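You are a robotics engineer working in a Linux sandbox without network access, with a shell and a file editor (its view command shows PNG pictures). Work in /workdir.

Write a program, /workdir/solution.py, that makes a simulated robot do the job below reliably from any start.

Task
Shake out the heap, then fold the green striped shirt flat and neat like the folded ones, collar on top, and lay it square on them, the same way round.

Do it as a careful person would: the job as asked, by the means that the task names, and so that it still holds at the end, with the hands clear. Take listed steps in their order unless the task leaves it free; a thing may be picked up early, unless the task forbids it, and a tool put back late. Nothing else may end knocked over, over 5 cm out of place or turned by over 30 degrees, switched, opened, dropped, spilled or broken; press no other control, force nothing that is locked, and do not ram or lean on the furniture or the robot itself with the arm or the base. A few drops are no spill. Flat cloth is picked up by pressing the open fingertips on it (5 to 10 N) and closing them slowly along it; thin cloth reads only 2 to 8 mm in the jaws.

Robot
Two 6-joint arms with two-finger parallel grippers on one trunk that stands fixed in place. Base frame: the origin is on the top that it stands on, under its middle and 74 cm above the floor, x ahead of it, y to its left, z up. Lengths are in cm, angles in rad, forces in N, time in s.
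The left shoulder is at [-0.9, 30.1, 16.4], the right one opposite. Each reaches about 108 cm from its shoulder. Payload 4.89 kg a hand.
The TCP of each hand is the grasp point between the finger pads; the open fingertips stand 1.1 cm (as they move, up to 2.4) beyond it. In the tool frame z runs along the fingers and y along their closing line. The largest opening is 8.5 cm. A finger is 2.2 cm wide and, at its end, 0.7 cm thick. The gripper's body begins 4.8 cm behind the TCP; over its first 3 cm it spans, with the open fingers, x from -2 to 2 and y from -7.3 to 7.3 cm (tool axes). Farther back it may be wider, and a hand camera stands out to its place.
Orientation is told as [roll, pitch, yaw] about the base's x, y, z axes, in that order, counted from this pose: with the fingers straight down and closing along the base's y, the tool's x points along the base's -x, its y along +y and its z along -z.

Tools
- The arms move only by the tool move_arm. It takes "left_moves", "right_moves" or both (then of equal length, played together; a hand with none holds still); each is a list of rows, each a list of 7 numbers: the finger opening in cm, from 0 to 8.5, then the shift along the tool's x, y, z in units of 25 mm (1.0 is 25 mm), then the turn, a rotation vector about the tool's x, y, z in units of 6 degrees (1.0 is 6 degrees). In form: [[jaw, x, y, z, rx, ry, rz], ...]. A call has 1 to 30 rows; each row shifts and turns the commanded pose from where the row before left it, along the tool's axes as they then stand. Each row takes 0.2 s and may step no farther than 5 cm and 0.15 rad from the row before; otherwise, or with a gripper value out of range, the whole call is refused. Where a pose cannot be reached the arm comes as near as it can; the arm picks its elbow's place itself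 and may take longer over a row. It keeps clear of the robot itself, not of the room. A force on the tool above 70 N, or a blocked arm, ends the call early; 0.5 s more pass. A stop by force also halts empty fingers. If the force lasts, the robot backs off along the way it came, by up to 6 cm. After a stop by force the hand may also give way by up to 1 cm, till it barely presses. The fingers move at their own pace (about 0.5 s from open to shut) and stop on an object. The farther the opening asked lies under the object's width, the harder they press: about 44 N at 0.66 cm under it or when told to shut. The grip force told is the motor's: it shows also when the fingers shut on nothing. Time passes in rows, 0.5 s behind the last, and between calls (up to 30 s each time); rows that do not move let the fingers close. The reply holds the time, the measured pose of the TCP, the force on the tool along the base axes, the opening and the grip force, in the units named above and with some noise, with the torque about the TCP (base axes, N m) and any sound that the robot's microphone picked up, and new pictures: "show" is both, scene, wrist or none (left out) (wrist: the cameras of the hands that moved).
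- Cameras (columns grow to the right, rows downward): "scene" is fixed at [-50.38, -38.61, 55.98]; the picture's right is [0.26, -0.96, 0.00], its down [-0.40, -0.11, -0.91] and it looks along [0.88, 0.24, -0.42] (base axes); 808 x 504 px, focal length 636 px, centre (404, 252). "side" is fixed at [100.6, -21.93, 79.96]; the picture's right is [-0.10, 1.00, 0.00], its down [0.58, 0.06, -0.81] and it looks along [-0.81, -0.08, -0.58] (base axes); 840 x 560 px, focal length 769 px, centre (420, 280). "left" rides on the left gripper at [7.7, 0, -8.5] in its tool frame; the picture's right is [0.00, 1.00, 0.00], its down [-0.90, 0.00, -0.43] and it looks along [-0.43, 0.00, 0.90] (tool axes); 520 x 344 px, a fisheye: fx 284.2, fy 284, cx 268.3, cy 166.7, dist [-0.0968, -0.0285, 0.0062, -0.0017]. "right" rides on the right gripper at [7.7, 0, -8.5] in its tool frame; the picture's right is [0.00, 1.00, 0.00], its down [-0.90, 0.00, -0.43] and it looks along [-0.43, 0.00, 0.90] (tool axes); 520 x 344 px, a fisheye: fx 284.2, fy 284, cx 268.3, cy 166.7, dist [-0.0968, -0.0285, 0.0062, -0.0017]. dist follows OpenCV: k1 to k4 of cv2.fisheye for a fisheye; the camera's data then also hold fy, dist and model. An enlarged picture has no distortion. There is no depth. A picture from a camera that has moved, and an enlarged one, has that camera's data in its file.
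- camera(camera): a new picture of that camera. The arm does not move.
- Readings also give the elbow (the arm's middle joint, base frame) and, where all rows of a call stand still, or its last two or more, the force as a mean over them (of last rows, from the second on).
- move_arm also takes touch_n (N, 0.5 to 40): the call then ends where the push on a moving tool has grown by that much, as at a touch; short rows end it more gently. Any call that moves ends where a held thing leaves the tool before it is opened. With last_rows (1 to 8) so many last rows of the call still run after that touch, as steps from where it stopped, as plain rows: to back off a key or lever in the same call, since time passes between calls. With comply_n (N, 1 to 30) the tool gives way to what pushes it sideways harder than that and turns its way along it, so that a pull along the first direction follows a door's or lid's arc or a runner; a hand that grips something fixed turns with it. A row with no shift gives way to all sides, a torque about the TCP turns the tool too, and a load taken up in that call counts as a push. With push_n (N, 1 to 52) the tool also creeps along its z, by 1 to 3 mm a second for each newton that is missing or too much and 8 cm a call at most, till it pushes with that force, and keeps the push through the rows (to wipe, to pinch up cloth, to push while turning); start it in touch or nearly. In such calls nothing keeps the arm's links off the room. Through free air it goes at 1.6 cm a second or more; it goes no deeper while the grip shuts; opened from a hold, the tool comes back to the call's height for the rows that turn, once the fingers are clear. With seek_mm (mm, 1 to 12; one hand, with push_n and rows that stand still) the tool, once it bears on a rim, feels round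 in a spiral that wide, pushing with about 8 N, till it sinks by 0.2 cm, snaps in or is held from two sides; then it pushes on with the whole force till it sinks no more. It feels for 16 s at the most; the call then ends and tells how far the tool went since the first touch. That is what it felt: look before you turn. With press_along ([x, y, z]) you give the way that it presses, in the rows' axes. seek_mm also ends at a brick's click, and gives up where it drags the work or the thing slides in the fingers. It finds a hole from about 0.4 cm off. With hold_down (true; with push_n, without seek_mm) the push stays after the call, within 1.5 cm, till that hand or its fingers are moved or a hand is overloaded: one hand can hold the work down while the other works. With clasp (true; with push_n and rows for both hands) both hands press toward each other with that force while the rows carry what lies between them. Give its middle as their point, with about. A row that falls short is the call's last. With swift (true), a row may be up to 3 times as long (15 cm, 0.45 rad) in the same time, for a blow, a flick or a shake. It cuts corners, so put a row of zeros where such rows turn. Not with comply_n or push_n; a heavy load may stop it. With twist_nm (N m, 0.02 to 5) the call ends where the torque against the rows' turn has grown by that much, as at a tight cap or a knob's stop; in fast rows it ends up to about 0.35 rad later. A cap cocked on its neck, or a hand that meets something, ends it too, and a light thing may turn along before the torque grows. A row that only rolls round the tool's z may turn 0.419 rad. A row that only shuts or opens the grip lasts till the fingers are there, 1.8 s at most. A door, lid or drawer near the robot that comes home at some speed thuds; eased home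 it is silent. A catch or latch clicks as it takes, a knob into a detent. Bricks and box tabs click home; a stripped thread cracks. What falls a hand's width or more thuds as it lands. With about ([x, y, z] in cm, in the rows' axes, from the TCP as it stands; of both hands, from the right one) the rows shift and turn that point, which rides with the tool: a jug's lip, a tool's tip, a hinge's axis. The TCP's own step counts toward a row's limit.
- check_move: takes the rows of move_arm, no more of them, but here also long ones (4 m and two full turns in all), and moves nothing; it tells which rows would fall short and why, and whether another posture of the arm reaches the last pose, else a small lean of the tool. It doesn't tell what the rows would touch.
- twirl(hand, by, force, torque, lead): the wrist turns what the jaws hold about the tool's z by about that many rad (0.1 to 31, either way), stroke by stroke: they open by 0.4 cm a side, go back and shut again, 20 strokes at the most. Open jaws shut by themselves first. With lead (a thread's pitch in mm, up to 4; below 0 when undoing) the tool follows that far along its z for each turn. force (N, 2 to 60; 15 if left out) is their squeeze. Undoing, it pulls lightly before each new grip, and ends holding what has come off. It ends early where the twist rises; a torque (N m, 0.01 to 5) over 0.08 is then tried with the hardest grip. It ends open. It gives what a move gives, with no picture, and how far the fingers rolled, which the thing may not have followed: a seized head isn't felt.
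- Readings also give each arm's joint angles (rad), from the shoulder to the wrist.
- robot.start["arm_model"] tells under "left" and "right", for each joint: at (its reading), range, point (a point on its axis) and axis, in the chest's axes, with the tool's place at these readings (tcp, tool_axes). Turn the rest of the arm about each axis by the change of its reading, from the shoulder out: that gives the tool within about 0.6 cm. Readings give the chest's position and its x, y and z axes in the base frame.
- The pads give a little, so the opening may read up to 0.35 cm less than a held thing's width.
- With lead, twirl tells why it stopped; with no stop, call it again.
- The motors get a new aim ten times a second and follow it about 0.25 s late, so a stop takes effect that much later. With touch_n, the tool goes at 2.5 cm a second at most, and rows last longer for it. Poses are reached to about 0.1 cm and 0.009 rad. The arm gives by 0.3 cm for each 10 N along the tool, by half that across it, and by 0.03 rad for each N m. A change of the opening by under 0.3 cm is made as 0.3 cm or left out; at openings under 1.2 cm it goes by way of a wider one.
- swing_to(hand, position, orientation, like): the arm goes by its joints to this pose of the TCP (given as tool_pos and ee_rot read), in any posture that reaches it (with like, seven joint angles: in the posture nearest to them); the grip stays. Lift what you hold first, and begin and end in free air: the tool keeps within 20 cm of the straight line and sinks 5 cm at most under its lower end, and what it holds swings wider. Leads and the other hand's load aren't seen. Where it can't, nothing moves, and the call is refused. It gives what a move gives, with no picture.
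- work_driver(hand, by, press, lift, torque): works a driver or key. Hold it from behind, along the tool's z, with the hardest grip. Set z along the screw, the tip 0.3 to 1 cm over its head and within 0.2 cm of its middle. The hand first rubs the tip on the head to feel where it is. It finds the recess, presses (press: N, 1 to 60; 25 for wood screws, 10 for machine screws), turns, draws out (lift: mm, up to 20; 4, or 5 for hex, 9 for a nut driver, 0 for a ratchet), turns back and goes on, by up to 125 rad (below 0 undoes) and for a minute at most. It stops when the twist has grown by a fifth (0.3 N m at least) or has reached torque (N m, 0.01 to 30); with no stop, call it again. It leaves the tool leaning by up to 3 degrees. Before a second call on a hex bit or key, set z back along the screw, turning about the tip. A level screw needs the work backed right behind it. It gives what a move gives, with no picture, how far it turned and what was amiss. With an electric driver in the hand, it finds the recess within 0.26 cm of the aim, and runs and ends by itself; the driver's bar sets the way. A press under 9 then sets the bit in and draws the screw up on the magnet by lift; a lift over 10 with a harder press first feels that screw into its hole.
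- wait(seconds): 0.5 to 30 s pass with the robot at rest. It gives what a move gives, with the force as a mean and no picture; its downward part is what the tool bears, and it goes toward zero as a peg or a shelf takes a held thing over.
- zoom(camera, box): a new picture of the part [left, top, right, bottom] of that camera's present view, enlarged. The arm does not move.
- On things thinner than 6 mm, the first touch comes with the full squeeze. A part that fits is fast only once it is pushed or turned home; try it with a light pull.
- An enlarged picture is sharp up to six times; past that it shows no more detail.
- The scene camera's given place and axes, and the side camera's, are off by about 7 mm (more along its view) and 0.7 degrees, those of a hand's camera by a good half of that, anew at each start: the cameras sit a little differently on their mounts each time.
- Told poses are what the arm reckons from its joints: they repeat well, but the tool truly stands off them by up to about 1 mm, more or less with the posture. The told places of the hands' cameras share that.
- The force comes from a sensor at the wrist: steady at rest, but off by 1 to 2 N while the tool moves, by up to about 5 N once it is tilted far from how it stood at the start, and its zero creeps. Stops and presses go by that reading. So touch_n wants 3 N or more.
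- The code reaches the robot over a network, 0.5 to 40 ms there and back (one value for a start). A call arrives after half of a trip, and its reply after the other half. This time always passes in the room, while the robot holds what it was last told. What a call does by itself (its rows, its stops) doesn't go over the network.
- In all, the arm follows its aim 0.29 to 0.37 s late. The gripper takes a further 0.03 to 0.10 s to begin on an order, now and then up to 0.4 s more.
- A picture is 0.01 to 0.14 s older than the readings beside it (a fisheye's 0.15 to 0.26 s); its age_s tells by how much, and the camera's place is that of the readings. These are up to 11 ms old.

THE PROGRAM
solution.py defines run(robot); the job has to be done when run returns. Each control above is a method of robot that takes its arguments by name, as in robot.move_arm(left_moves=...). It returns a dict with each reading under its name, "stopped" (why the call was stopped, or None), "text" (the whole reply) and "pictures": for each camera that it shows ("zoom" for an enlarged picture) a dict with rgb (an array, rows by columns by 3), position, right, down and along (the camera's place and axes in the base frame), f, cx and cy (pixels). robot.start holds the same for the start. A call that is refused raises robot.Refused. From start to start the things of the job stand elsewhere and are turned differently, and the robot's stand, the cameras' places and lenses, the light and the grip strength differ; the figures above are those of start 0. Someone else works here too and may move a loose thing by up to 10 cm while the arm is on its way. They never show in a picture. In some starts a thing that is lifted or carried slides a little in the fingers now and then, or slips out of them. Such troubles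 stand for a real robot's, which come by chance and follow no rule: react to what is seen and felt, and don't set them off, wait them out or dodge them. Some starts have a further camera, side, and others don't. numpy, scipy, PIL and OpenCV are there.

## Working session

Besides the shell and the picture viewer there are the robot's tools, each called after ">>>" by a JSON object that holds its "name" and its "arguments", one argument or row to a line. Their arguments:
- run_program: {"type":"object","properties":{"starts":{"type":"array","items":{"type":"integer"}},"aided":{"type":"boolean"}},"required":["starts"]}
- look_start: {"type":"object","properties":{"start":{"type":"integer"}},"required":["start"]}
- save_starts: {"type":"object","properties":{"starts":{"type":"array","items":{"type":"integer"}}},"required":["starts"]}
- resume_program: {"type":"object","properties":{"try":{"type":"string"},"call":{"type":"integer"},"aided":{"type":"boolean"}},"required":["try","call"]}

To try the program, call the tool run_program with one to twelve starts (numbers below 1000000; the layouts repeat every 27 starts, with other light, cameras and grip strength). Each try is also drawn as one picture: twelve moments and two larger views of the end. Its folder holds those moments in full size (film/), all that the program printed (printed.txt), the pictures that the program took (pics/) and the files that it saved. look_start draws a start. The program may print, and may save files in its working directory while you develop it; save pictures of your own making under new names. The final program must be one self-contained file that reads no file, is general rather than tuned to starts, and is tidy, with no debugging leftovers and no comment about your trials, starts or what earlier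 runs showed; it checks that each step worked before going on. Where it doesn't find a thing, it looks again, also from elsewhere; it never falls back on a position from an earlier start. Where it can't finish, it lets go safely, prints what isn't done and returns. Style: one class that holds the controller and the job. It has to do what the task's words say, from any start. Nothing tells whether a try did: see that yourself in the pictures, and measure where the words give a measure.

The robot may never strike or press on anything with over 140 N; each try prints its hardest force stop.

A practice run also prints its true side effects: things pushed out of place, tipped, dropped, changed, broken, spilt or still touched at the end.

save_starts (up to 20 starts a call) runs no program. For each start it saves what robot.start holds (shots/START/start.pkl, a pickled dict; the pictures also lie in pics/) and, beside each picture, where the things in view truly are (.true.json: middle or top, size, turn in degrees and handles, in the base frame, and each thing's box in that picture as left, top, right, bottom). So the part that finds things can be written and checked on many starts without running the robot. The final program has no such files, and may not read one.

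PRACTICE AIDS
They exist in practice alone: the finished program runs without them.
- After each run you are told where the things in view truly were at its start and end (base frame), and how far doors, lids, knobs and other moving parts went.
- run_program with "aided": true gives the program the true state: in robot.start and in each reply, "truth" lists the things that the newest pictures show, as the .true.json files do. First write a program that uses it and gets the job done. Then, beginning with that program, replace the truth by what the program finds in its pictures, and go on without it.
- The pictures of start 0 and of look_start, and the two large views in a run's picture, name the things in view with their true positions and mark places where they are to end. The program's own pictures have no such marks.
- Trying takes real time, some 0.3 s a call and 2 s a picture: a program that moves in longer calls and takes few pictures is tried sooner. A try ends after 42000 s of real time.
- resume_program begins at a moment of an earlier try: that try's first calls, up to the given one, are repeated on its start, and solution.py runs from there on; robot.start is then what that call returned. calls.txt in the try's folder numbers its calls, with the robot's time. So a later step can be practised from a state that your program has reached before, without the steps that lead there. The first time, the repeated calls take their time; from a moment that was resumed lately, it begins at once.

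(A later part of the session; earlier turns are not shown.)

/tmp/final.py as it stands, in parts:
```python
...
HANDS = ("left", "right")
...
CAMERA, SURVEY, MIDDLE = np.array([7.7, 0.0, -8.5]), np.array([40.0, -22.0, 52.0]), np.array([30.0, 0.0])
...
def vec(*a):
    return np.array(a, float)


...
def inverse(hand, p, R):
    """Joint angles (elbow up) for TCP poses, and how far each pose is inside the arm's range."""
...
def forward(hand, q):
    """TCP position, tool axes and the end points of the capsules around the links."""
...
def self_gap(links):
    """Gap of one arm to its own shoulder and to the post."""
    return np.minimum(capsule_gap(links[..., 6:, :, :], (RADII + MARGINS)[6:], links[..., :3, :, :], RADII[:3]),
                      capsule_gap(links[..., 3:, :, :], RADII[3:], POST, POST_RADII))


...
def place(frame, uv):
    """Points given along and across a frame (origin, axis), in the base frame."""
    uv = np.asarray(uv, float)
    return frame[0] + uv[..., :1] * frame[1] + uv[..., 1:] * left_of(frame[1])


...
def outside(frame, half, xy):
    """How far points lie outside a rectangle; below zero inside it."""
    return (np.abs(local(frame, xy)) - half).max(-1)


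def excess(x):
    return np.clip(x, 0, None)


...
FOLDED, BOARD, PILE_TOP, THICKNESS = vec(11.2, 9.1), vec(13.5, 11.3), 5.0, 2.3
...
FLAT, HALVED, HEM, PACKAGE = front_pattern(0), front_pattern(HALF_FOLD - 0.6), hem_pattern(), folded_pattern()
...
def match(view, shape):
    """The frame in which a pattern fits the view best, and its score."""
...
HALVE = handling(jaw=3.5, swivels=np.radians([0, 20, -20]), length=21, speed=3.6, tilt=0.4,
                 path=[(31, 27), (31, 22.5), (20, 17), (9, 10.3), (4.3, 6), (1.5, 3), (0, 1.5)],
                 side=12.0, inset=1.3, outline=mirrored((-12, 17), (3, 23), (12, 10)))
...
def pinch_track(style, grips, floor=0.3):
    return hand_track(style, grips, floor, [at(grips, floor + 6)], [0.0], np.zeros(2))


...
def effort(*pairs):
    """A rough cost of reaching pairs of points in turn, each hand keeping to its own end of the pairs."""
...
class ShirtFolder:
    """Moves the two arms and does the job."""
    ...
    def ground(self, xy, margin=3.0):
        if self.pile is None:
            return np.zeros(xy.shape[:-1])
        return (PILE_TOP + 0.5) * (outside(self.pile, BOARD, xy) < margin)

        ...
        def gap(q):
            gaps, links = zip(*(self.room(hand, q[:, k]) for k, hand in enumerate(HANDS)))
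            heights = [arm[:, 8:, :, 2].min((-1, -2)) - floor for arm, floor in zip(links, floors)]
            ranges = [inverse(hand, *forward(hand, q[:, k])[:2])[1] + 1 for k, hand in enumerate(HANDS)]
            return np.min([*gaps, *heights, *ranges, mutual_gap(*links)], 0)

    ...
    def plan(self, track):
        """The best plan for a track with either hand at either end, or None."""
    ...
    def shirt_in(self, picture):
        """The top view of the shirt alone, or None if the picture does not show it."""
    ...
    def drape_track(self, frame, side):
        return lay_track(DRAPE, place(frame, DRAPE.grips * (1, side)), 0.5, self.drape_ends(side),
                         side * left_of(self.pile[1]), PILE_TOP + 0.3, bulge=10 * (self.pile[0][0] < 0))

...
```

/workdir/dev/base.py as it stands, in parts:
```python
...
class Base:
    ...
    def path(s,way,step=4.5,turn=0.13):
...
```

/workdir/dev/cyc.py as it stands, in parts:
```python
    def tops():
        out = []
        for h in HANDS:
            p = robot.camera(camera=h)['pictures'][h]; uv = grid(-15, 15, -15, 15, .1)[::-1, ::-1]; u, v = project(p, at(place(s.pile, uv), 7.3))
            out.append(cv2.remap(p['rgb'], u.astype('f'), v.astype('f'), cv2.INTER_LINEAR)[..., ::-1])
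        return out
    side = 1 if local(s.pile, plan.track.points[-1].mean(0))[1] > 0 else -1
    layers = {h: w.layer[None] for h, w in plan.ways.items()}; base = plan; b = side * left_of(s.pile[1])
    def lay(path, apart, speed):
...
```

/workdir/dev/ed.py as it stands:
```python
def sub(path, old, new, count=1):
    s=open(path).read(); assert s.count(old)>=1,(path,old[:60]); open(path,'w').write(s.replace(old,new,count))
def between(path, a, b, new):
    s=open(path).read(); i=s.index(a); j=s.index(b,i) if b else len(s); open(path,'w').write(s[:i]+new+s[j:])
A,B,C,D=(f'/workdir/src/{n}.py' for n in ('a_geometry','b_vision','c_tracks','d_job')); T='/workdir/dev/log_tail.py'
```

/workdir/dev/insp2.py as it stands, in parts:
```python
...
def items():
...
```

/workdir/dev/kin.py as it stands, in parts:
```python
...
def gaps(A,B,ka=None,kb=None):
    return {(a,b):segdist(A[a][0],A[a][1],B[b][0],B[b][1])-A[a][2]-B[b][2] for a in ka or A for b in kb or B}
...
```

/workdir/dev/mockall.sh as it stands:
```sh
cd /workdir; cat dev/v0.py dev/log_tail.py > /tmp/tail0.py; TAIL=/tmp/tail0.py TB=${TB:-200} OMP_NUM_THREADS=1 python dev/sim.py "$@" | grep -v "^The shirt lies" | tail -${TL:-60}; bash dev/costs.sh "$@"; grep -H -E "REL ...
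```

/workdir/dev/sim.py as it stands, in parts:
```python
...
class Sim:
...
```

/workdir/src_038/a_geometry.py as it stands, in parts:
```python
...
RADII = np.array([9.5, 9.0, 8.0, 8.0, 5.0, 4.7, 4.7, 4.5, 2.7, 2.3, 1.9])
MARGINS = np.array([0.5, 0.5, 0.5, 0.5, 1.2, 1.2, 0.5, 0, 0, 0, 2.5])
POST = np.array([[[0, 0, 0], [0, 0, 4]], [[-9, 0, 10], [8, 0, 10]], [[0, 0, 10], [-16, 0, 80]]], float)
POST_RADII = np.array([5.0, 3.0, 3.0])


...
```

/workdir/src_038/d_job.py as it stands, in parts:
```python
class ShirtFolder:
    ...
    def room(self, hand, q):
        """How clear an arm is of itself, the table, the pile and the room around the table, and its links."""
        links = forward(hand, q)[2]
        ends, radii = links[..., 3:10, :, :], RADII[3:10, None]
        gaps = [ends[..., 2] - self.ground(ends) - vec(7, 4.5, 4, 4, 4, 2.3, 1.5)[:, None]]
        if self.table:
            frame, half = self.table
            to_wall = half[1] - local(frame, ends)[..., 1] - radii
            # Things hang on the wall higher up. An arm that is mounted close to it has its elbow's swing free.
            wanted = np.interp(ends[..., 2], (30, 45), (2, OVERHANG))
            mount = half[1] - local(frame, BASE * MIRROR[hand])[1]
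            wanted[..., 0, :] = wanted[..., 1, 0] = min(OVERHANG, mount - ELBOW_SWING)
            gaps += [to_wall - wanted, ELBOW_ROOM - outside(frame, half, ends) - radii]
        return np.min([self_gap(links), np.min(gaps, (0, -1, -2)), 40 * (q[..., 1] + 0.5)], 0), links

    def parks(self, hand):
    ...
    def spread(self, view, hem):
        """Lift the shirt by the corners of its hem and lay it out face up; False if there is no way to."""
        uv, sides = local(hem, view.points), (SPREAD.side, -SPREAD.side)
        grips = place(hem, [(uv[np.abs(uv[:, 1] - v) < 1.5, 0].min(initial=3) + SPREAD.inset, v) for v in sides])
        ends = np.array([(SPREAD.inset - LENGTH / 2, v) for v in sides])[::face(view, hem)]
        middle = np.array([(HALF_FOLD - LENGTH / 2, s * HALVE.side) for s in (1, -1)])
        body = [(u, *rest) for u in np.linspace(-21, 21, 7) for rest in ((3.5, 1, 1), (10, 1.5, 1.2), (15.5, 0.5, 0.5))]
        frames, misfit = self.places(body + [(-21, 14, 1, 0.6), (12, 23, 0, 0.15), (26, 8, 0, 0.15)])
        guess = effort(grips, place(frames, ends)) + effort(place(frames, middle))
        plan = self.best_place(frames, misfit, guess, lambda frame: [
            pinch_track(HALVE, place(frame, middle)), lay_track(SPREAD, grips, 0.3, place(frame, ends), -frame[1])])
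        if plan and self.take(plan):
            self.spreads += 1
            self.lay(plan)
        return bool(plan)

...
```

```bash
cd /workdir; cat dev/sim.py; cat dev/costs.sh; cat dev/v0.py; cat dev/log_tail.py; cat dev/v11.py; cat dev/offline.py; nproc
```

```text
import sys,os,pickle,json,time,traceback; sys.path.insert(0,'/workdir/dev')
from kin import audit
exec(''.join(open(f'/workdir/src/{n}.py').read() for n in ('a_geometry','b_vision','c_tracks','d_job'))+(open(os.environ['TAIL']).read() if 'TAIL' in os.environ else ''))
LAY=json.load(open('/workdir/dev/layouts.json'))
vv,uu=np.mgrid[:344,:520]; x,y=(uu-268.3)/284.2,(vv-166.7)/284.; rd=np.hypot(x,y)+1e-9; th=rd.copy(); K=[-0.0968,-0.0285,0.0062,-0.0017]
for _ in range(30): th=np.clip(th+rd-th*np.polyval([*K[::-1],1],th**2),0,1.3)
RAY=np.stack([np.sin(th)*x/rd,np.sin(th)*y/rd,np.cos(th)],-1)
GREEN,WHITE=(50,140,80),(225,225,220)
def body(u,v):
    v=np.abs(v); top=np.where(v<5,41+.35*v,42.8-.38*(v-5))
    return (u>0)&(u<top)&((v<16.1)|(u>26)&(v<25-.55*np.abs(u-31)))
class Sim:
    class Refused(Exception): pass
    def __init__(s,n):
        s.start=pickle.load(open(f'/workdir/shots/{n%27}/start.pkl','rb')); s.st=dict(s.start); s.n=0; L=LAY[str(n%27)]; s.rng=np.random.default_rng(n)
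        s.table=((np.array(L['table'][0]),np.array(L['table'][1])),np.array(L['table'][2])); s.pile=tuple(map(np.array,L['seen_pile']))
        C=np.array(L['heap']['own_corners'])[:,:2]; s.kind='heap'; s.fr=(C[2:].mean(0),unit(C[2]-C[3])); s.face=1 if (n//27)%2 else -1; s.tucked=set(); s.grip={}; s.log=[]; s.trail=[]; s.worst=(9,)
        s.seed=n; s.shapes=[]; s.wall=np.array(L['wall'])
    def reply(s,**k): return {**s.st,'stopped':None,'text':'',**k}
    def tip(s,h):
        R=Rotation.from_euler('xyz',s.st[h+'_ee_rot']).as_matrix()@TOOL_DOWN; return np.array(s.st[h+'_tool_pos'])+2.4*R[:,2],R
    def move_arm(s,left_moves=None,right_moves=None,swift=False,push_n=0,**kw):
        s.n+=1; T={}; n=len(left_moves or right_moves); assert 0<n<=30; rel=False
        for h,rows in zip(HANDS,(left_moves,right_moves)):
            p=np.array(s.st[h+'_tool_pos'],float);R=s.tip(h)[1];P=[];Q=[]
            for r in rows or [[0,0,0,0,0,0,0]]*n:
                r=np.array(r,float);k=3 if swift else 1
                assert np.linalg.norm(r[1:4])*2.5<=5*k and np.linalg.norm(r[4:])*np.radians(6)<=.15*k and 0<=r[0]<=8.5,r
                p=p+R@r[1:4]*2.5;R=R@Rotation.from_rotvec(r[4:]*np.radians(6)).as_matrix();P.append(p);Q.append(R)
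            T[h]=(np.array(P),np.array(Q))
            if rows:
                if h in s.grip and r[0]>0: rel=True; s.grip[h]=(s.grip[h],s.tip(h)[0][:2])
                s.st[h+'_tool_pos']=p.tolist(); s.st[h+'_ee_rot']=Rotation.from_matrix(R@TOOL_DOWN).as_euler('xyz').tolist(); s.st[h+'_joint angles']=np.insert(inverse(h,p,R)[0],2,0).tolist()
                s.st[h+'_width']=float(r[0]) or .7; s.st[h+'_contact_force']=[0,0,push_n]
                if r[0]==0 and h not in s.grip: s.grip[h]=local(s.fr,s.tip(h)[0])*(1,s.face); s.trail=[]
        s.trail+=list(np.mean([(T[h][0]+2.4*T[h][1][:,:,2]) for h in s.grip],0)) if s.grip and not rel else []
        if rel: s.release()
        g=audit(*T['left'],*T['right']); k=min(g,key=lambda k:g[k].min()); s.worst=min(s.worst,(round(float(g[k].min()),1),s.n,str(k)))
        s.st['time_s']+=.2*n+.5
        return s.reply()
    def release(s):
        G,E=map(np.array,zip(*s.grip.values())); s.grip={}
        if len(G)==1: s.log.append(f'drag {(E[0]-place(s.fr,G[0]*(1,s.face))).round()}'); s.fr=(s.fr[0]+E[0]-place(s.fr,G[0]*(1,s.face)),s.fr[1]); return
        d=unit(s.trail[-1][:2]-s.trail[-5][:2]); b=unit(E[0]-E[1]); a=left_of(b)*np.sign(left_of(b)@d)
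        if s.kind=='heap': s.face=s.face*np.sign(left_of(a)@b)*np.sign(G[0,0]-G[1,0]); s.fr=(E.mean(0)-25*a,a); s.kind='half'; s.len=28
        elif s.kind in('half','flat') and G[:,0].min()>15 and np.abs(G[:,1]).min()>14: s.face=np.sign(G[0,1]-G[1,1])*np.sign(left_of(a)@b); s.fr=(E.mean(0)-32*a,a); s.kind='half'; s.len=34
        elif G[:,0].max()<5: s.face=np.sign(G[0,1]-G[1,1])*np.sign(left_of(-a)@b); s.fr=(E.mean(0)+a*G[0,0],-a); s.kind='flat'; s.tucked=set()
        elif s.kind=='flat': s.face=np.sign(G[0,1]-G[1,1])*np.sign(left_of(-a)@b); s.fr=(E.mean(0)+a*(G[0,0]+1.2),-a); s.kind='halved'
        else:
            ax=b*np.sign(G[0,0]-G[1,0]); sd=np.sign(G[0,1]); s.face=sd*np.sign(left_of(ax)@a); s.fr=(E.mean(0)-G[:,0].mean()*ax-6.5*a,ax); s.kind='pack'; s.tucked={1,-1}
            s.log.append(f'pack {local(s.pile,place(s.fr,(31.6,0))).round(1)} face {s.face:.0f} side {sd:.0f}'); return
        s.log.append(f"{s.kind}{'+' if s.face>0 else '-'} {place(s.fr,({'flat':21,'halved':31.6}.get(s.kind,13),0)).round().astype(int)} {np.degrees(bearing(s.fr[1])):.0f}"); s.shapes.append((s.kind,s.fr))
    def draw(s,hit):
        xy=hit(0); img=np.where((outside(*s.table,xy)<0)[...,None],(170,105,60),(190,150,108)).astype(np.uint8)
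        img[((xy-s.table[0][0])@s.wall>s.table[1].min())]=(215,215,210)
        def put(m,u,v,face=1): img[m]=GREEN; img[m&(front_print(u,v)>0)&(face>0)]=WHITE
        img[outside(s.pile,BOARD,hit(1))<0]=(190,150,90)
        u,v=np.moveaxis(local(s.pile,hit(5)),-1,0); u=u+32.4; put(body(u,v)&(u>21.2)&(np.abs(v)<9),u,v)
        u,v=np.moveaxis(local(s.fr,hit(7.5 if s.kind=='pack' else .5)),-1,0)
        if s.kind=='heap': put((np.hypot(u/10.3,v/7.5)<1)&(np.abs(u)+.9*np.abs(v)<10.3),u*.7+v+20,v*.7-u)
        else:
            m=body(u,v)
            for t in s.tucked: m&=t*v<9.3
            put(m&{'half':(u<getattr(s,'len',28))&(np.abs(v)<19),'halved':u>20.4,'pack':u>20.2,'flat':True}[s.kind],u,v,s.face)
        return img
    def camera(s,camera):
        if camera not in HANDS: return s.reply()
        p,R=s.tip(camera); p=p-2.4*R[:,2]; e=p+R@CAMERA; A=np.array([R@a for a in ([0,1,0],unit(vec(-.9,0,-.43)),unit(vec(-.43,0,.9)))]); s.err=np.random.default_rng(s.seed+len(camera)).normal(0,.008,2); d=RAY@Rotation.from_rotvec(s.err@A[:2]).apply(A); dz=np.minimum(d[...,2:],-.02)
        img=s.draw(lambda z:e[:2]+d[...,:2]*(z-e[2])/dz); s.st['time_s']+=.05
        return s.reply(pictures={camera:dict(rgb=img,position=e,right=A[0],down=A[1],along=A[2],f=284.2,fy=284.,cx=268.3,cy=166.7,dist=K,model='fisheye')})
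    def wait(s,seconds): return s.reply()
    def zoom(s,camera,box): return s.reply(pictures={'zoom':s.start['pictures']['scene']})
def one(n):
    m=Sim(n); t0=time.time(); d=f'/tmp/mock_start{n}'; os.makedirs(d,exist_ok=True); os.chdir(d); os.system('rm -f log.txt')
    try: run(m)
    except Exception: m.log.append(traceback.format_exc()[-int(os.environ.get('TB',70)):])
    xy=grid(-30,90,-75,75,.75)[::-1,::-1]; im=m.draw(lambda z:xy)[...,::-1].copy(); P=lambda q:np.stack([(75-q[...,1])/.75,(90-q[...,0])/.75],-1).astype(np.int32)
    for c in ((6,42),(6,-42),(0,0)): cv2.circle(im,tuple(map(int,P(vec(*c)))),10,(60,60,60),-1)
    for k,fr in m.shapes: cv2.polylines(im,[P(place(fr,[(0,-16),(0,16),(26,16),(29,24),(29,-24),(26,-16)] if k=='half' else [(20.4*(k=='halved'),-16),(20.4*(k=='halved'),16),(26,16),(31,25),(43,5),(43,-5),(31,-25),(26,-16)]))],True,{'half':(255,0,0),'flat':(0,0,255),'halved':(0,255,255)}[k],1)
    cv2.putText(im,str(n),(3,14),0,.5,(0,0,0),1)
    return f"{n} t={m.st['time_s']:.0f} cpu={time.time()-t0:.0f} {m.worst if m.worst[0]<-.3 else ''} "+' | '.join(m.log),im
if __name__=='__main__':
    import multiprocessing as mp; cv2.setNumThreads(1); ims=[]
    for t,im in mp.Pool(2,maxtasksperchild=1).imap(one,[int(n) for n in sys.argv[1:]]): print(t,flush=True); ims.append(im)
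    ims+=[0*ims[0]]*(-len(ims)%9); cv2.imwrite('/workdir/dev/m1.jpg',np.vstack([np.hstack(ims[i:i+9]) for i in range(0,len(ims),9)]))
for n in "$@"; do echo -n "$n: "; grep -E " cost " /tmp/mock_start$n/log.txt | sed -E 's/\] t=.*//; s/^\[//; s/ cost//; s/left/L/g; s/right/R/g; s/ +/ /g; s/\[ /[/g; s/ sw0//g; s/\/\[[^]]*\]//g' | tr '\n' '|'; echo; done

VARIANTS={}


import json, os, pickle, time, traceback


class Dev(ShirtFolder):
    t0, shots, label = time.time(), 0, 'survey'

    def note(s, tag, full=False):
        l = s.state
        t = next((t for t in l.get('truth') or [] if t['name'].startswith('green')), None)
        hands = [f"{h[0]}:{np.round(s.pose(h)[0], 1)} w={l[h + '_width']} g={l[h + '_grasp_force']:.0f} F={np.round(l[h + '_contact_force']).astype(int)}" for h in HANDS] if full else []
        with open('log.txt', 'a') as f:
            print(f"[{tag}] t={l['time_s']:.0f} r={time.time() - s.t0:.0f}", *hands, f"| own {t['own_corners']} neck {t['neck']} open {t['lies_open']} top {t['top_z']}" if t else '', file=f)

    def follow(s, *a, **k):
        ok = super().follow(*a, **k)
        if not ok: s.note('SHORT ' + str(s.state['stopped'])[:110] + ' ' + str(s.state.get('text'))[-0:0], True)
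        return ok

    def picture(s, hand):
        s.eye = hand; s.raw = getattr(s, 'raw', [])[-1:] + [super().picture(hand)]
        return s.raw[-1]

    def look(s, points, z=0.0):
        s.spot, old = (points.min(0) + points.max(0)) / 2, dict(s.tilt)
        p = super().look(points, z); hand = s.eye
        r = s.robot.zoom(camera=hand, box=[268 - 165, 0, 268 + 165, 330]); s.state['truth'] = r.get('truth'); zoom = r['pictures']['zoom']
        if old[hand] is None: s.note(f"tilt {hand} {None if s.tilt[hand] is None else (1000 * s.tilt[hand]).round(1)}")
        if s.tilt[hand] is not None: zoom = {**zoom, **{k: Rotation.from_rotvec(s.tilt[hand] @ np.array([s.raw[-1]['right'], s.raw[-1]['down']])).apply(zoom[k]) for k in ('right', 'down', 'along')}}
        s.shots += 1; pickle.dump({**zoom, 'fish': p, 'pile': s.pile, 'table': s.table, 'spot': s.spot, 'raw': s.raw if old[hand] is None else None, 'z': z}, open(f'{s.shots:02d}_{s.label}.pkl', 'wb')); s.note('look ' + s.label)
        return p

    def snap(s):
        r = s.robot.camera(camera='side' if 'side' in s.robot.start['pictures'] else 'scene'); s.state['truth'] = r.get('truth')

    def pinch(s, plan):
        s.label = next(k for k, v in globals().items() if v is plan.track.style).lower()
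        s.note(f"{s.label} cost {plan.cost:.1f} " + ' '.join(f"{h} sw{np.degrees(w.layer[0]):.0f} " + '/'.join(str(np.degrees(np.arcsin(-w.R[i][:2, 2] @ np.array([left_of(d), d]).T)).round().astype(int)) for i in (1, -2) for d in [heading(plan.track.azimuth[i])]) for h, w in plan.ways.items()))
        ok = super().pinch(plan); s.note(f'shut {ok}', True); return ok

    def send(s, rows, **k):
        super().send(rows, **k)
        if k.get('push_n') or k.get('touch_n'): s.note('push' if k.get('push_n') else 'touch', True)

    def lay(s, plan, first=None):
        s.snap(); s.note('hang', True)
        if s.label == 'drape' and globals().get('STOPS'):
            first = plan.track.hang + 1
            for k in STOPS:
                s.carry(plan, range(first, plan.track.hang + k + 1), step=DRAPE.speed); first = plan.track.hang + k + 1; s.snap(); s.note(f'key {k}', True)
        super().lay(plan, first); s.snap(); s.note('free')

    def let_go(s, plan, key=-1):
        s.note('laid', True); super().let_go(plan, key)

    def find_pile(s, shirt=None):
        old, s.label = s.label, 'pile'; super().find_pile(shirt); s.label = old
        s.note(f'pile {s.pile[0].round(1)} {np.degrees(bearing(s.pile[1])):.1f}')

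    def release(s):
        s.note('RELEASE ' + traceback.format_exc()[-200:].replace('\n', ' '), True); super().release()

    def inspect(s):
        r = super().inspect(); s.note(f'inspect {r[0]} {r[1] and local(s.pile, r[1][0]).round(1)}')
        json.dump(s.state.get('truth'), open(f'truth{s.shots:02d}.json', 'w'))
        if not r[0] and globals().get('NO_REDO'): return True, r[1]
        if r[0] and getattr(DRAPE, 'redo', 0):
            DRAPE.redo -= 1; return False, r[1]
        return r

    def descend(s, plan, jaw, rise):
        ok = super().descend(plan, jaw, rise)
        if plan.track.style is PAT: s.snap(); s.note(f'patting {local(s.pile, plan.track.points[1])[0].round()} cost {plan.cost:.1f}', True)
        return ok

    def find_shirt(s):
        v = super().find_shirt()
        if s.last and v:
            M = {k: match(v, P) for k, P in (('flat', FLAT), ('halved', HALVED))}; k = max(M, key=lambda k: M[k][1]); uv = local(M[k][0], v.points)
            prof = [np.percentile(uv[np.abs(uv[:, 0] - u) < 1.5, 1], [0, 100]).round(1).tolist() if (np.abs(uv[:, 0] - u) < 1.5).any() else None for u in (3, 23, 35)]
            s.note(f'seen {k} {M["flat"][1]:.2f}/{M["halved"][1]:.2f} area {area(v):.0f} {prof if M[k][1] > .6 else ""} u {np.percentile(uv[:, 0], [.2, 99.8]).round(1)}')
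        return v


def run(robot):
    for k, v in VARIANTS.get(int(os.getcwd().split('start')[-1].split('_')[0]), {}).items(): setattr(globals()[k.split('.')[0]], k.split('.')[1], v)
    s = Dev(robot)
    if globals().get('RESUME'):
        t, p, o = RESUME; s.table = (vec(*t[0]), vec(*t[1])), vec(*t[2]); s.pile = vec(*p[0]), vec(*p[1]); s.outline = ring(vec(*o), 20)
        s.shaken, s.last = True, globals()[RESUME_LAST]
    try: s.run()
    except Exception:
        if 'mock' in os.getcwd(): raise
        print(traceback.format_exc()[-500:])


ROUNDS=10
VARIANTS={}
import sys,glob,json,pickle; sys.path.insert(0,'/workdir')
import numpy as np, cv2
import importlib.util
spec=importlib.util.spec_from_file_location('S','/tmp/final.py'); S=importlib.util.module_from_spec(spec); spec.loader.exec_module(S)
def pics(d):
    out=[]
    for f in sorted(glob.glob(d+'/pics/*_left.png')+glob.glob(d+'/pics/*_right.png'))[2:]:
        p=json.load(open(f[:-3]+'json')); p['rgb']=cv2.imread(f)[...,::-1].copy(); p['hand']=f.split('_')[-1][:-4]; p['file']=f; out.append(p)
    return out
def state(d):
    """table, pile, tilts and corrected pictures of an unaided try"""
    P=pics(d); views=[S.top_view(p,S.MIDDLE,90,0,1.0) for p in P[:2]]
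    s=object.__new__(S.ShirtFolder); s.table=S.wall_on_left(views,*S.fit_table(views))
    s.pile=max((S.match(S.top_view(p,S.vec(25,0),55,S.PILE_TOP,.5),S.PACKAGE) for p in P[:2]),key=lambda f:f[1])[0]
    tilt={}; out=[]
    for a,b in zip(P[2:],P[3:]):
        if a['hand']==b['hand'] and a['hand'] not in tilt and np.linalg.norm(np.subtract(a['position'],b['position']))<1:
            tilt[a['hand']]=S.mount_error([a,b],S.at(np.array(a['position'][:2])+S.grid(-30,30,-30,30,.4),0).reshape(-1,3))
    P=[S.tilted(p,tilt[p['hand']]) if tilt.get(p['hand']) is not None else p for p in P]
    return s,P,tilt
if __name__=='__main__':
    s,P,tilt=state(sys.argv[1]); print(tilt,[p['file'][-12:] for p in P])
    v=s.shirt_in(P[-3]); h,sc=S.match(v,S.HALVED); frame=S.place(h,(S.extent(v,h)[:,0].mean(),0)),h[1]
    view=S.top_view(P[-2],s.pile[0],36,S.PILE_TOP); S.keep_only(view,view.mask&(S.outside(frame,S.vec(12,20),S.seen_at(view,1.0))>0)); pile,ps=S.match(view,S.PACKAGE)
    r=lambda a:np.round(a,3).tolist()
    print(sc,ps); print('STATE=',dict(table=[r(s.table[0][0]),r(s.table[0][1]),r(s.table[1])],pile=[r(pile[0]),r(pile[1])],frame=[r(frame[0]),r(frame[1])]))
2
```

```bash
cd /workdir; D=$(ls -d */038_start216 038_start216 2>/dev/null | head -1); echo $D; ls $D; sed -n 22,32p $D/calls.txt | cut -c1-400; cat dev/kin.py | head -80
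```

```text
runs/038_start216
calls.txt
film
film.png
pics
printed.txt
solution.py
22 64.8 s move_arm
23 66.6 s move_arm
24 72.8 s move_arm
25 75.1 s move_arm
26 76.8 s move_arm
27 81.0 s move_arm
28 82.0 s move_arm
29 83.1 s move_arm
30 84.2 s move_arm
31 90.4 s move_arm
32 90.4 s camera
import numpy as np
LO=np.array([-2.967,-1.658,0.035,-1.152,-2.967,-3.054]); HI=np.array([2.967,1.955,2.862,4.765,2.967,3.054])
Z=np.array([0,0,1.])
def dot(a,b): return (a*b).sum(-1)
def ik(h,p,R):
    m=np.array([1,-1. if h=='left' else 1,1]); p=p*m; tx=R[...,0]*m; tz=R[...,2]*m
    p,tx,tz=np.broadcast_arrays(p,tx,tz)
    b=np.array([6,-42,16.39]); W3=p-24.2*tz; d=W3-b; r=np.hypot(d[...,0],d[...,1])
    q1=(np.arctan2(d[...,1],d[...,0])-np.arcsin(np.clip(13.4/r,-1,1))+np.pi)%(2*np.pi)-np.pi
    f=np.stack([np.cos(q1),np.sin(q1),0*q1],-1); l=np.cross(Z,f)
    q5=np.arccos(np.clip(dot(tz,l),-1,1)); th=np.arctan2(-dot(tz,f),-tz[...,2])
    e=np.cos(th)[...,None]*f-np.sin(th)[...,None]*Z
    W2=W3-10*e; W1=W2-12.7*l; a=dot(W1-b,f); c=W1[...,2]-b[2]
    c3=(a*a+c*c-42.5**2-39.2**2)/(2*42.5*39.2); q3=np.arccos(np.clip(c3,-1,1))
    q2=np.arctan2(a,c)-np.arctan2(39.2*np.sin(q3),42.5+39.2*np.cos(q3))
    q6=np.arctan2(dot(tx,np.cross(e,tz)),-dot(tx,e))
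    q=np.stack([q1,q2,q3,q2+q3-th,q5,q6],-1)
    E=b+42.5*(np.sin(q2)[...,None]*f+np.cos(q2)[...,None]*Z)
    ty=np.cross(tz,tx); b=b+0*p
    pts=dict(b=b,E=E,W1=W1,W2=W2,W3=W3,p=p,l=l,e=e,tx=tx,ty=ty,tz=tz,f=f)
    return q,(r>13.6)&(np.abs(c3)<1),{k:v*m for k,v in pts.items()}
def segdist(a0,a1,b0,b1):
    u=a1-a0;v=b1-b0;w=a0-b0
    A=dot(u,u)+1e-9;B=dot(u,v);C=dot(v,v)+1e-9;D=dot(u,w);E=dot(v,w)
    s=np.clip((B*E-C*D)/(A*C-B*B+1e-9),0,1); t=np.clip((B*s+E)/C,0,1); s=np.clip((B*t-D)/A,0,1)
    return np.linalg.norm(w+s[...,None]*u-t[...,None]*v,axis=-1)

def caps(P):
    l,e,tz,p,tx,ty=P['l'],P['e'],P['tz'],P['p'],P['tx'],P['ty']; b=P['b']; E=P['E']; W1=P['W1'];W2=P['W2'];W3=P['W3']
    return dict(base=(b-14*Z,b+1*Z,9.5),sh=(b,b+14.5*l,9),up=(b+13.8*l,E+13.8*l,8),el=(E+14.5*l,E+1*l,8),fore=(E+.7*l,W1+.7*l,5),
      w1=(W1-1.5*l,W2,4.7),w2=(W2-1.5*e,W3,4.7),w3=(W3-1.5*tz,p-11*tz,4.5),cam=(p-9*tz+7*tx,p-10*tz-5*tx,2.7),fing=(p-6.3*tz-5*ty,p-6.3*tz+5*ty,2.3),tip=(p-5*tz,p+1*tz,1.9))
def gaps(A,B,ka=None,kb=None):
    return {(a,b):segdist(A[a][0],A[a][1],B[b][0],B[b][1])-A[a][2]-B[b][2] for a in ka or A for b in kb or B}
A=lambda *a:np.array(a,float)
POLE={'foot':(A(0,0,0),A(0,0,4),5),'plate':(A(-9,0,10),A(8,0,10),3),'mast':(A(0,0,10),A(-16,0,80),3)}
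def audit(pl,Rl,pr,Rr):
    out={};C={}
    for h,p,R in(('left',pl,Rl),('right',pr,Rr)):
        q,ok,P=ik(h,p,R);C[h]=c=caps(P)
        out[(h,'reach')]=np.where(ok,9,-9); out[(h,'joint')]=50*np.minimum(q-LO,HI-q).min(-1)
        out.update({(h,)+k:v for k,v in {**gaps(c,POLE,['el','fore','w1','w2','w3','cam','fing','tip']),**gaps(c,c,['w2','w3','cam','fing','tip'],['base','sh','up'])}.items()})
    out.update(gaps(C['left'],C['right']))
    return out
```

```bash
cd /workdir; cp -r src src_040 2>/dev/null; python - <<'E'
exec(open('dev/ed.py').read())
sub(A,'''MARGINS = np.array([0.5, 0.5, 0.5, 0.5, 1.2, 1.2, 0.5, 0, 0, 0, 2.5])
''','''MARGINS = np.array([0.5, 0.5, 0.5, 0.5, 1.2, 1.2, 0.5, 0, 0, 0, 2.5])
# How far the axes of the capsules, from the elbow to the knuckles, keep from the table and from the pile.
OFF_TABLE, OFF_PILE = np.array([9, 5.5, 5, 5, 4.5, 2.3, 1.5]), np.array([10, 7, 6.5, 6.5, 5, 2.7, 2])
''')
sub(D,'''        gaps = [ends[..., 2] - self.ground(ends) - vec(7, 4.5, 4, 4, 4, 2.3, 1.5)[:, None]]
        if self.table:
''','''        gaps = [ends[..., 2] - OFF_TABLE[:, None]]
        if self.pile:
            spots = np.linspace(ends[..., 0, :], ends[..., 1, :], 7, axis=-2)
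            to_pile = np.maximum(outside(self.pile, BOARD, spots), spots[..., 2] - PILE_TOP - 0.5)
            gaps.append(to_pile - OFF_PILE[:, None])
        if self.table:
''')
sub(D,'''        return np.min([self_gap(links), np.min(gaps, (0, -1, -2)), 40 * (q[..., 1] + 0.5)], 0), links
''','''        return np.min([self_gap(links), 40 * (q[..., 1] + 0.5), *(gap.min((-1, -2)) for gap in gaps)], 0), links
''')
sub(D,'''        guess = effort(grips, place(frames, ends)) + effort(place(frames, middle))
''','''        misfit += 1.5 * excess(5.5 - outside(self.pile, BOARD, place(frames, middle))).sum(-1)
        guess = effort(grips, place(frames, ends)) + effort(place(frames, middle))
''')
# mock: audit against table and pile
s=open('dev/sim.py').read()
if 'low=' not in s:
    s=s.replace("        s.st['time_s']+=.2*n+.5\n","""        for h in HANDS:
            L=forward(h,inverse(h,*T[h])[0])[2][:,3:8]; P=np.linspace(L[...,0,:],L[...,1,:],12,axis=-2); r=vec(6,4.3,4,4,4)[:,None]
            low=(P[...,2]-r).min(); pl=(np.maximum(outside(s.pile,BOARD,P),P[...,2]-PILE_TOP)-r).min()
            s.low=min(getattr(s,'low',(99,)),(round(float(low),1),s.n)); s.pl=min(getattr(s,'pl',(99,)),(round(float(pl),1),s.n))
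        s.st['time_s']+=.2*n+.5
""",1).replace("""{m.worst if m.worst[0]<-.3 else ''} \"""","""{m.worst if m.worst[0]<-.3 else ''} low{m.low} pile{m.pl} \"""")
    open('dev/sim.py','w').write(s)
E
grep -n "low{" dev/sim.py | cut -c1-200; timeout 570 bash dev/mockall.sh $(seq 0 26) | cut -c1-330
```

```text
85:    return f"{n} t={m.st['time_s']:.0f} cpu={time.time()-t0:.0f} {m.worst if m.worst[0]<-.3 else ''} low{m.low} pile{m.pl} "+' | '.join(m.log),im
```

```bash
cd /workdir; pkill -f dev/sim.py; for n in $(seq 0 26); do echo $n $(stat -c %y /tmp/mock_start$n/log.txt | cut -c12-19) $(tail -1 /tmp/mock_start$n/log.txt | cut -c1-100); done; uptime
```

```text
0 20:21:51 [inspect True [1.4 0.5]] t=157 r=34
1 20:21:46 [inspect True [ 1.4 -0.5]] t=140 r=29
2 20:22:12 [inspect True [1.4 0.5]] t=157 r=55
3 20:30:02 [free] t=723 r=524
4 20:22:34 [inspect True [1.4 0.5]] t=143 r=77
5 20:23:22 [inspect True [ 1.4 -0.5]] t=165 r=124
6 20:23:44 [inspect True [1.4 0.5]] t=141 r=146
7 20:24:07 [inspect True [1.3 0.5]] t=153 r=169
8 20:24:27 [inspect True [1.4 0.5]] t=146 r=189
9 20:24:49 [inspect True [ 1.6 -0.5]] t=140 r=211
10 20:25:06 [inspect True [1.4 0.5]] t=141 r=229
11 20:25:29 [inspect True [1.4 0.5]] t=143 r=251
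12 20:26:12 [inspect True [ 1.5 -0.5]] t=166 r=294
13 20:26:34 [inspect True [1.3 0.5]] t=152 r=317
14 20:26:53 [inspect True [1.3 0.5]] t=138 r=336
15 20:27:09 [inspect True [1.4 0.5]] t=139 r=352
16 20:27:25 [inspect True [1.4 0.5]] t=134 r=368
17 20:27:50 [inspect True [1.4 0.5]] t=187 r=392
18 20:28:11 [inspect True [1.4 0.5]] t=159 r=414
19 20:28:38 [inspect True [1.1 0.5]] t=158 r=441
20 20:29:01 [inspect True [1.5 0.5]] t=143 r=464
21 20:30:47 [seen halved 0.36/0.60 area 550 [None, [-10.5, 11.0], [-10.5, 11.0]] u [18.6 44.4]] t=589 r=569
22 20:30:22 [inspect True [1.3 0.5]] t=145 r=544
23 20:30:43 [inspect True [1.1 0.5]] t=153 r=566
24 20:30:47 [seen halved 0.17/0.27 area 200 u [21.2 36.2]] t=24 r=569
25 11:21:09 [inspect True [1.4 0.5]] t=143 r=252
26 11:21:21 [inspect True [1.1 0.5]] t=131 r=264
 20:31:11 up  6:10,  0 users,  load average: 1.59, 1.69, 0.97
```

```bash
cd /workdir; grep -E "cost|seen|RELEASE" /tmp/mock_start3/log.txt | cut -c1-170 | head -24; echo; grep -E "cost|seen|RELEASE" /tmp/mock_start21/log.txt | cut -c1-170 | head -24; python - <<'E'
import json;L=json.load(open('dev/layouts.json'))
for n in ('3','21'): print(L[n]['seen_pile'],L[n]['table'],L[n]['wall'])
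E
```

```text
[shake cost 2.3 right sw0 [15  0]/[30  0] left sw0 [0 0]/[  0 -15]] t=13 r=38 
[seen halved 0.72/0.73 area 904 [None, [-18.9, 18.9], [-16.1, 16.0]] u [21.7 49.5]] t=39 r=45 
[spread cost 1.4 right sw0 [0 0]/[-15   0] left sw0 [0 0]/[-15   0]] t=39 r=49 
[seen flat 0.98/0.83 area 1478 [[-15.9, 15.9], [-15.9, 15.9], [-23.5, 23.3]] u [ 0.2 41.9]] t=61 r=50 
[spread cost 1.2 right sw0 [0 0]/[-15   0] left sw0 [0 0]/[-15   0]] t=61 r=237 
[seen flat 0.98/0.83 area 1476 [[-15.9, 15.9], [-15.9, 15.9], [-23.3, 23.3]] u [ 0.2 41.9]] t=83 r=238 
[shake cost 0.6 left sw0 [0 0]/[ 0 15] right sw0 [0 0]/[-15 -14]] t=83 r=399 
[seen halved 0.25/0.44 area 825  u [24.7 51.4]] t=106 r=400 
[shake cost 1.3 right sw0 [0 0]/[-15 -43] left sw0 [0 0]/[ 0 15]] t=106 r=403 
[seen halved 0.39/0.67 area 503 [None, [-10.4, 10.4], [-10.1, 10.4]] u [19.5 44.5]] t=129 r=404 
[shake cost 0.4 left sw0 [0 0]/[-15   0] right sw0 [0 0]/[0 0]] t=129 r=408 
[seen halved 0.21/0.42 area 521  u [25.  51.4]] t=155 r=409 
[shake cost 3.2 left sw0 [0 0]/[-30   0] right sw0 [-30   0]/[0 0]] t=155 r=413 
[seen halved 0.21/0.42 area 518  u [24.8 52.2]] t=180 r=414 
[shake cost 0.6 right sw0 [0 0]/[15  0] left sw0 [0 0]/[30  0]] t=180 r=417 
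[seen halved 0.21/0.42 area 520  u [23.8 51.2]] t=205 r=418 
[shake cost 0.7 left sw0 [0 0]/[-15   0] right sw0 [0 0]/[0 0]] t=205 r=423 
[seen halved 0.39/0.68 area 518 [None, [-10.5, 10.6], [-10.6, 10.5]] u [18.9 44. ]] t=227 r=424 
[shake cost 0.5 left sw0 [0 0]/[-30   0] right sw0 [0 0]/[0 0]] t=227 r=428 
[seen halved 0.21/0.42 area 518  u [24.  51.5]] t=249 r=429 
[shake cost 1.0 left sw0 [0 0]/[-30   0] right sw0 [0 0]/[0 0]] t=249 r=433 
[seen halved 0.21/0.42 area 518  u [24.7 52.1]] t=274 r=434 
[shake cost 0.6 right sw0 [0 0]/[15  0] left sw0 [0 0]/[30  0]] t=274 r=437 
[seen halved 0.21/0.42 area 520  u [24.9 51.3]] t=299 r=438 

[shake cost 1.9 left sw0 [15  0]/[15  0] right sw0 [0 0]/[ 30 -13]] t=12 r=468 
[seen halved 0.71/0.73 area 900 [None, [-18.8, 19.0], [-15.8, 16.2]] u [21.4 49.1]] t=42 r=469 
[spread cost 5.0 right sw0 [0 0]/[-15   0] left sw0 [0 0]/[-15   0]] t=42 r=472 
[seen flat 0.99/0.83 area 1484 [[-16.0, 16.0], [-16.0, 16.0], [-23.2, 23.3]] u [-0. 42.]] t=74 r=473 
[halve cost 3.4 left sw0 [0 0]/[0 0] right sw0 [15  0]/[15  0]] t=74 r=483 
[seen halved 0.51/0.99 area 780 [None, [-16.0, 16.0], [-23.5, 22.5]] u [20.6 42.4]] t=97 r=485 
[drape cost 4.1 right sw0 [0 0]/[15 29] left sw0 [-15   0]/[ 0 30]] t=100 r=486 
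[patting [-9.  7.] cost 0.0] t=140 r=487 l:[27.1  8.6  8.3] w=0.5 g=0 F=[0 0 0] r:[ 54.2 -28.6  43.3] w=2.5 g=0 F=[0 0 0] 
[patting [6. 7.] cost 0.0] t=148 r=487 l:[30.4 79.8 55.9] w=0.5 g=0 F=[0 0 0] r:[13.8 14.3  8.3] w=0.5 g=0 F=[0 0 0] 
[patting [ 6. -7.] cost 0.1] t=155 r=487 l:[37.3  9.6 55.9] w=0.5 g=0 F=[0 0 0] r:[19.4 27.2  8.3] w=0.5 g=0 F=[0 0 0] 
[patting [-9. -7.] cost 0.0] t=159 r=487 l:[49.  28.6 55.9] w=0.5 g=0 F=[0 0 0] r:[32.7 21.4  8.3] w=0.5 g=0 F=[0 0 0] 
[shake cost 7.3 right sw0 [30  0]/[ 0 60] left sw0 [30  0]/[ 15 -14]] t=169 r=492 
[seen halved 0.37/0.61 area 548 [None, [-10.5, 11.0], [-10.5, 11.0]] u [18.3 44.3]] t=196 r=494 
[shake cost 3.7 left sw0 [0 0]/[15  0] right sw0 [30  0]/[ 30 -13]] t=196 r=496 
[seen halved 0.22/0.42 area 553  u [23.2 51.9]] t=219 r=497 
[shake cost 4.0 left sw0 [0 0]/[15  0] right sw0 [30  0]/[ 30 -13]] t=219 r=500 
[seen halved 0.37/0.60 area 551  u [18.3 44.3]] t=243 r=501 
[shake cost 8.6 right sw-45 [11 11]/[ 21 -21] left sw45 [0 0]/[-31  45]] t=243 r=506 
[seen halved 0.21/0.42 area 519  u [24.1 51.8]] t=272 r=508 
[shake cost 6.5 right sw0 [15  0]/[ 15 -14] left sw45 [0 0]/[-31  45]] t=272 r=513 
[seen halved 0.39/0.67 area 517 [None, [-10.4, 10.4], [-10.4, 10.4]] u [19. 44.]] t=297 r=515 
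[shake cost 10.9 right sw0 [30  0]/[ 15 -14] left sw45 [-11  11]/[-31  45]] t=297 r=519 
[seen halved 0.21/0.42 area 519  u [24.2 51.9]] t=322 r=521 
[shake cost 8.7 left sw90 [ 0 15]/[14 15] right sw0 [-30   0]/[ 30 -13]] t=322 r=526 
[[14.145117671490151, 18.28549747421816], [-0.44411047250275626, -0.895972035396964]] [[13.531708342096273, -5.421519099333883], [0.6946583704589973, 0.7193398003386511], [40.5, 59.5]] [-0.6946583704589973, -0.7193398003386511]
[[22.099695132503346, 18.396687570586106], [-0.9186190628990589, 0.3951442993115993]] [[7.5, 7.5], [1.0, 0.0], [38.5, 59.5]] [-1.0, -0.0]
```

```bash
cd /workdir; grep -E "inspect|pile" /tmp/mock_start21/log.txt | head -5 | cut -c1-200; cat > /tmp/dbg.py <<'E'
import sys,pickle,os; sys.path.insert(0,'/workdir/dev'); sys.argv=['x']
exec(open('/workdir/dev/sim.py').read().split("if __name__")[0])
m=Sim(3); s=ShirtFolder(m)
pk=pickle.load(open(sorted(f'/tmp/mock_start3/'+f for f in os.listdir('/tmp/mock_start3') if 'spread' in f)[0],'rb'))
s.table,s.pile=pk['table'],pk['pile']; v=s.shirt_in(pk['fish']); flat,sc=match(v,FLAT); print(flat,sc,s.pile)
grips=place(flat,[(21,12),(21,-12)]); print(grips,outside(s.pile,BOARD,grips))
p=s.plan(pinch_track(HALVE,grips)); print('pinch',p and p.cost)
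for side in (1,-1):
    p=s.plan(s.drape_track((MIDDLE+(15,0),s.pile[1]),side)); print(side,p and p.cost)
E
python /tmp/dbg.py
```

```text
[look pile] t=100 r=485 
[pile [22.1 18.4] 156.7] t=100 r=485 
[inspect False [1.4 0.5]] t=169 r=488 
(array([47.14718755,  5.1576338 ]), array([-0.7068679 , -0.70734559])) 0.980816285238546 (array([13.03803103, 19.45664079]), array([-0.44192304, -0.89705297]))
[[ 40.79110879 -18.17903826]
 [ 23.81481471  -1.21420877]] [30.22805446  7.50227046]
pinch 0.05398824289303082
1 None
-1 None
```

```bash
cd /workdir; cat >> /tmp/dbg.py <<'E'
T0,P0=OFF_TABLE.copy(),OFF_PILE.copy()
def test(tag):
    out=[]
    for side in (1,-1):
        p=s.plan(s.drape_track((MIDDLE+(15,0),s.pile[1]),side)); out.append(p and round(p.cost,1))
    print(tag,out); return p
OFF_TABLE[:]=(7,4.5,4,4,4,2.3,1.5); test('oldtable'); OFF_TABLE[:]=T0
for k in range(7):
    OFF_PILE[:]=P0; OFF_PILE[k]=-9; test(k)
OFF_PILE[:]=-9; test('nopile')
for side in (1,-1):
    p=s.plan(s.drape_track((MIDDLE+(15,0),s.pile[1]),side))
    if p:
        for h,w in p.ways.items():
            e=w.links[:,3:10]; sp=np.linspace(e[...,0,:],e[...,1,:],7,axis=-2)
            print(side,h,np.maximum(outside(s.pile,BOARD,sp),sp[...,2]-5.5).min(-1).round(1)[-9:])
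E
python /tmp/dbg.py | tail -n +5
```

```text
1 None
-1 None
oldtable [None, None]
0 [None, None]
1 [None, None]
2 [None, None]
3 [None, None]
4 [None, None]
5 [None, None]
6 [None, None]
nopile [None, None]
```

```bash
cd /workdir; cat > /tmp/dbg.py <<'E'
import sys,pickle,os; sys.path.insert(0,'/workdir/dev'); sys.argv=['x']
exec(open('/workdir/dev/sim.py').read().split("if __name__")[0])
m=Sim(3); s=ShirtFolder(m)
pk=pickle.load(open(sorted(f'/tmp/mock_start3/'+f for f in os.listdir('/tmp/mock_start3') if 'spread' in f)[0],'rb'))
s.table,s.pile=pk['table'],pk['pile']; v=s.shirt_in(pk['fish']); flat,sc=match(v,FLAT); print(flat,sc,s.pile,m.pile)
for f in sorted(os.listdir('/tmp/mock_start3'))[:5]:
    if f.endswith('pkl'): print(f,pickle.load(open('/tmp/mock_start3/'+f,'rb'))['pile'])
T0,P0=OFF_TABLE.copy(),OFF_PILE.copy()
def test(tag):
    out=[]
    for side in (1,-1):
      for xy in ((35,-15),(45,-5),(30,-30)):
        p=s.plan(s.drape_track((vec(*xy),s.pile[1]),side)); out.append(p and round(p.cost,1))
    print(tag,out); return p
test('now')
OFF_TABLE[:]=(7,4.5,4,4,4,2.3,1.5); OFF_PILE[:]=-9; test('old')
OFF_TABLE[:]=T0; OFF_PILE[:]=P0
s.pile=m.pile; test('truepile')
E
python /tmp/dbg.py
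```

```text
(array([47.14718755,  5.1576338 ]), array([-0.7068679 , -0.70734559])) 0.980816285238546 (array([13.03803103, 19.45664079]), array([-0.44192304, -0.89705297])) (array([14.14511767, 18.28549747]), array([-0.44411047, -0.89597204]))
01_survey.pkl (array([13.03803103, 19.45664079]), array([-0.44192304, -0.89705297]))
02_shake.pkl (array([13.03803103, 19.45664079]), array([-0.44192304, -0.89705297]))
03_spread.pkl (array([13.03803103, 19.45664079]), array([-0.44192304, -0.89705297]))
04_halve.pkl (array([13.03803103, 19.45664079]), array([-0.44192304, -0.89705297]))
04_spread.pkl (array([13.03803103, 19.45664079]), array([-0.44192304, -0.89705297]))
now [None, None, None, None, None, None]
old [None, None, None, None, None, None]
truepile [np.float64(4.3), np.float64(4.3), np.float64(4.8), np.float64(8.3), np.float64(7.4), np.float64(14.6)]
```

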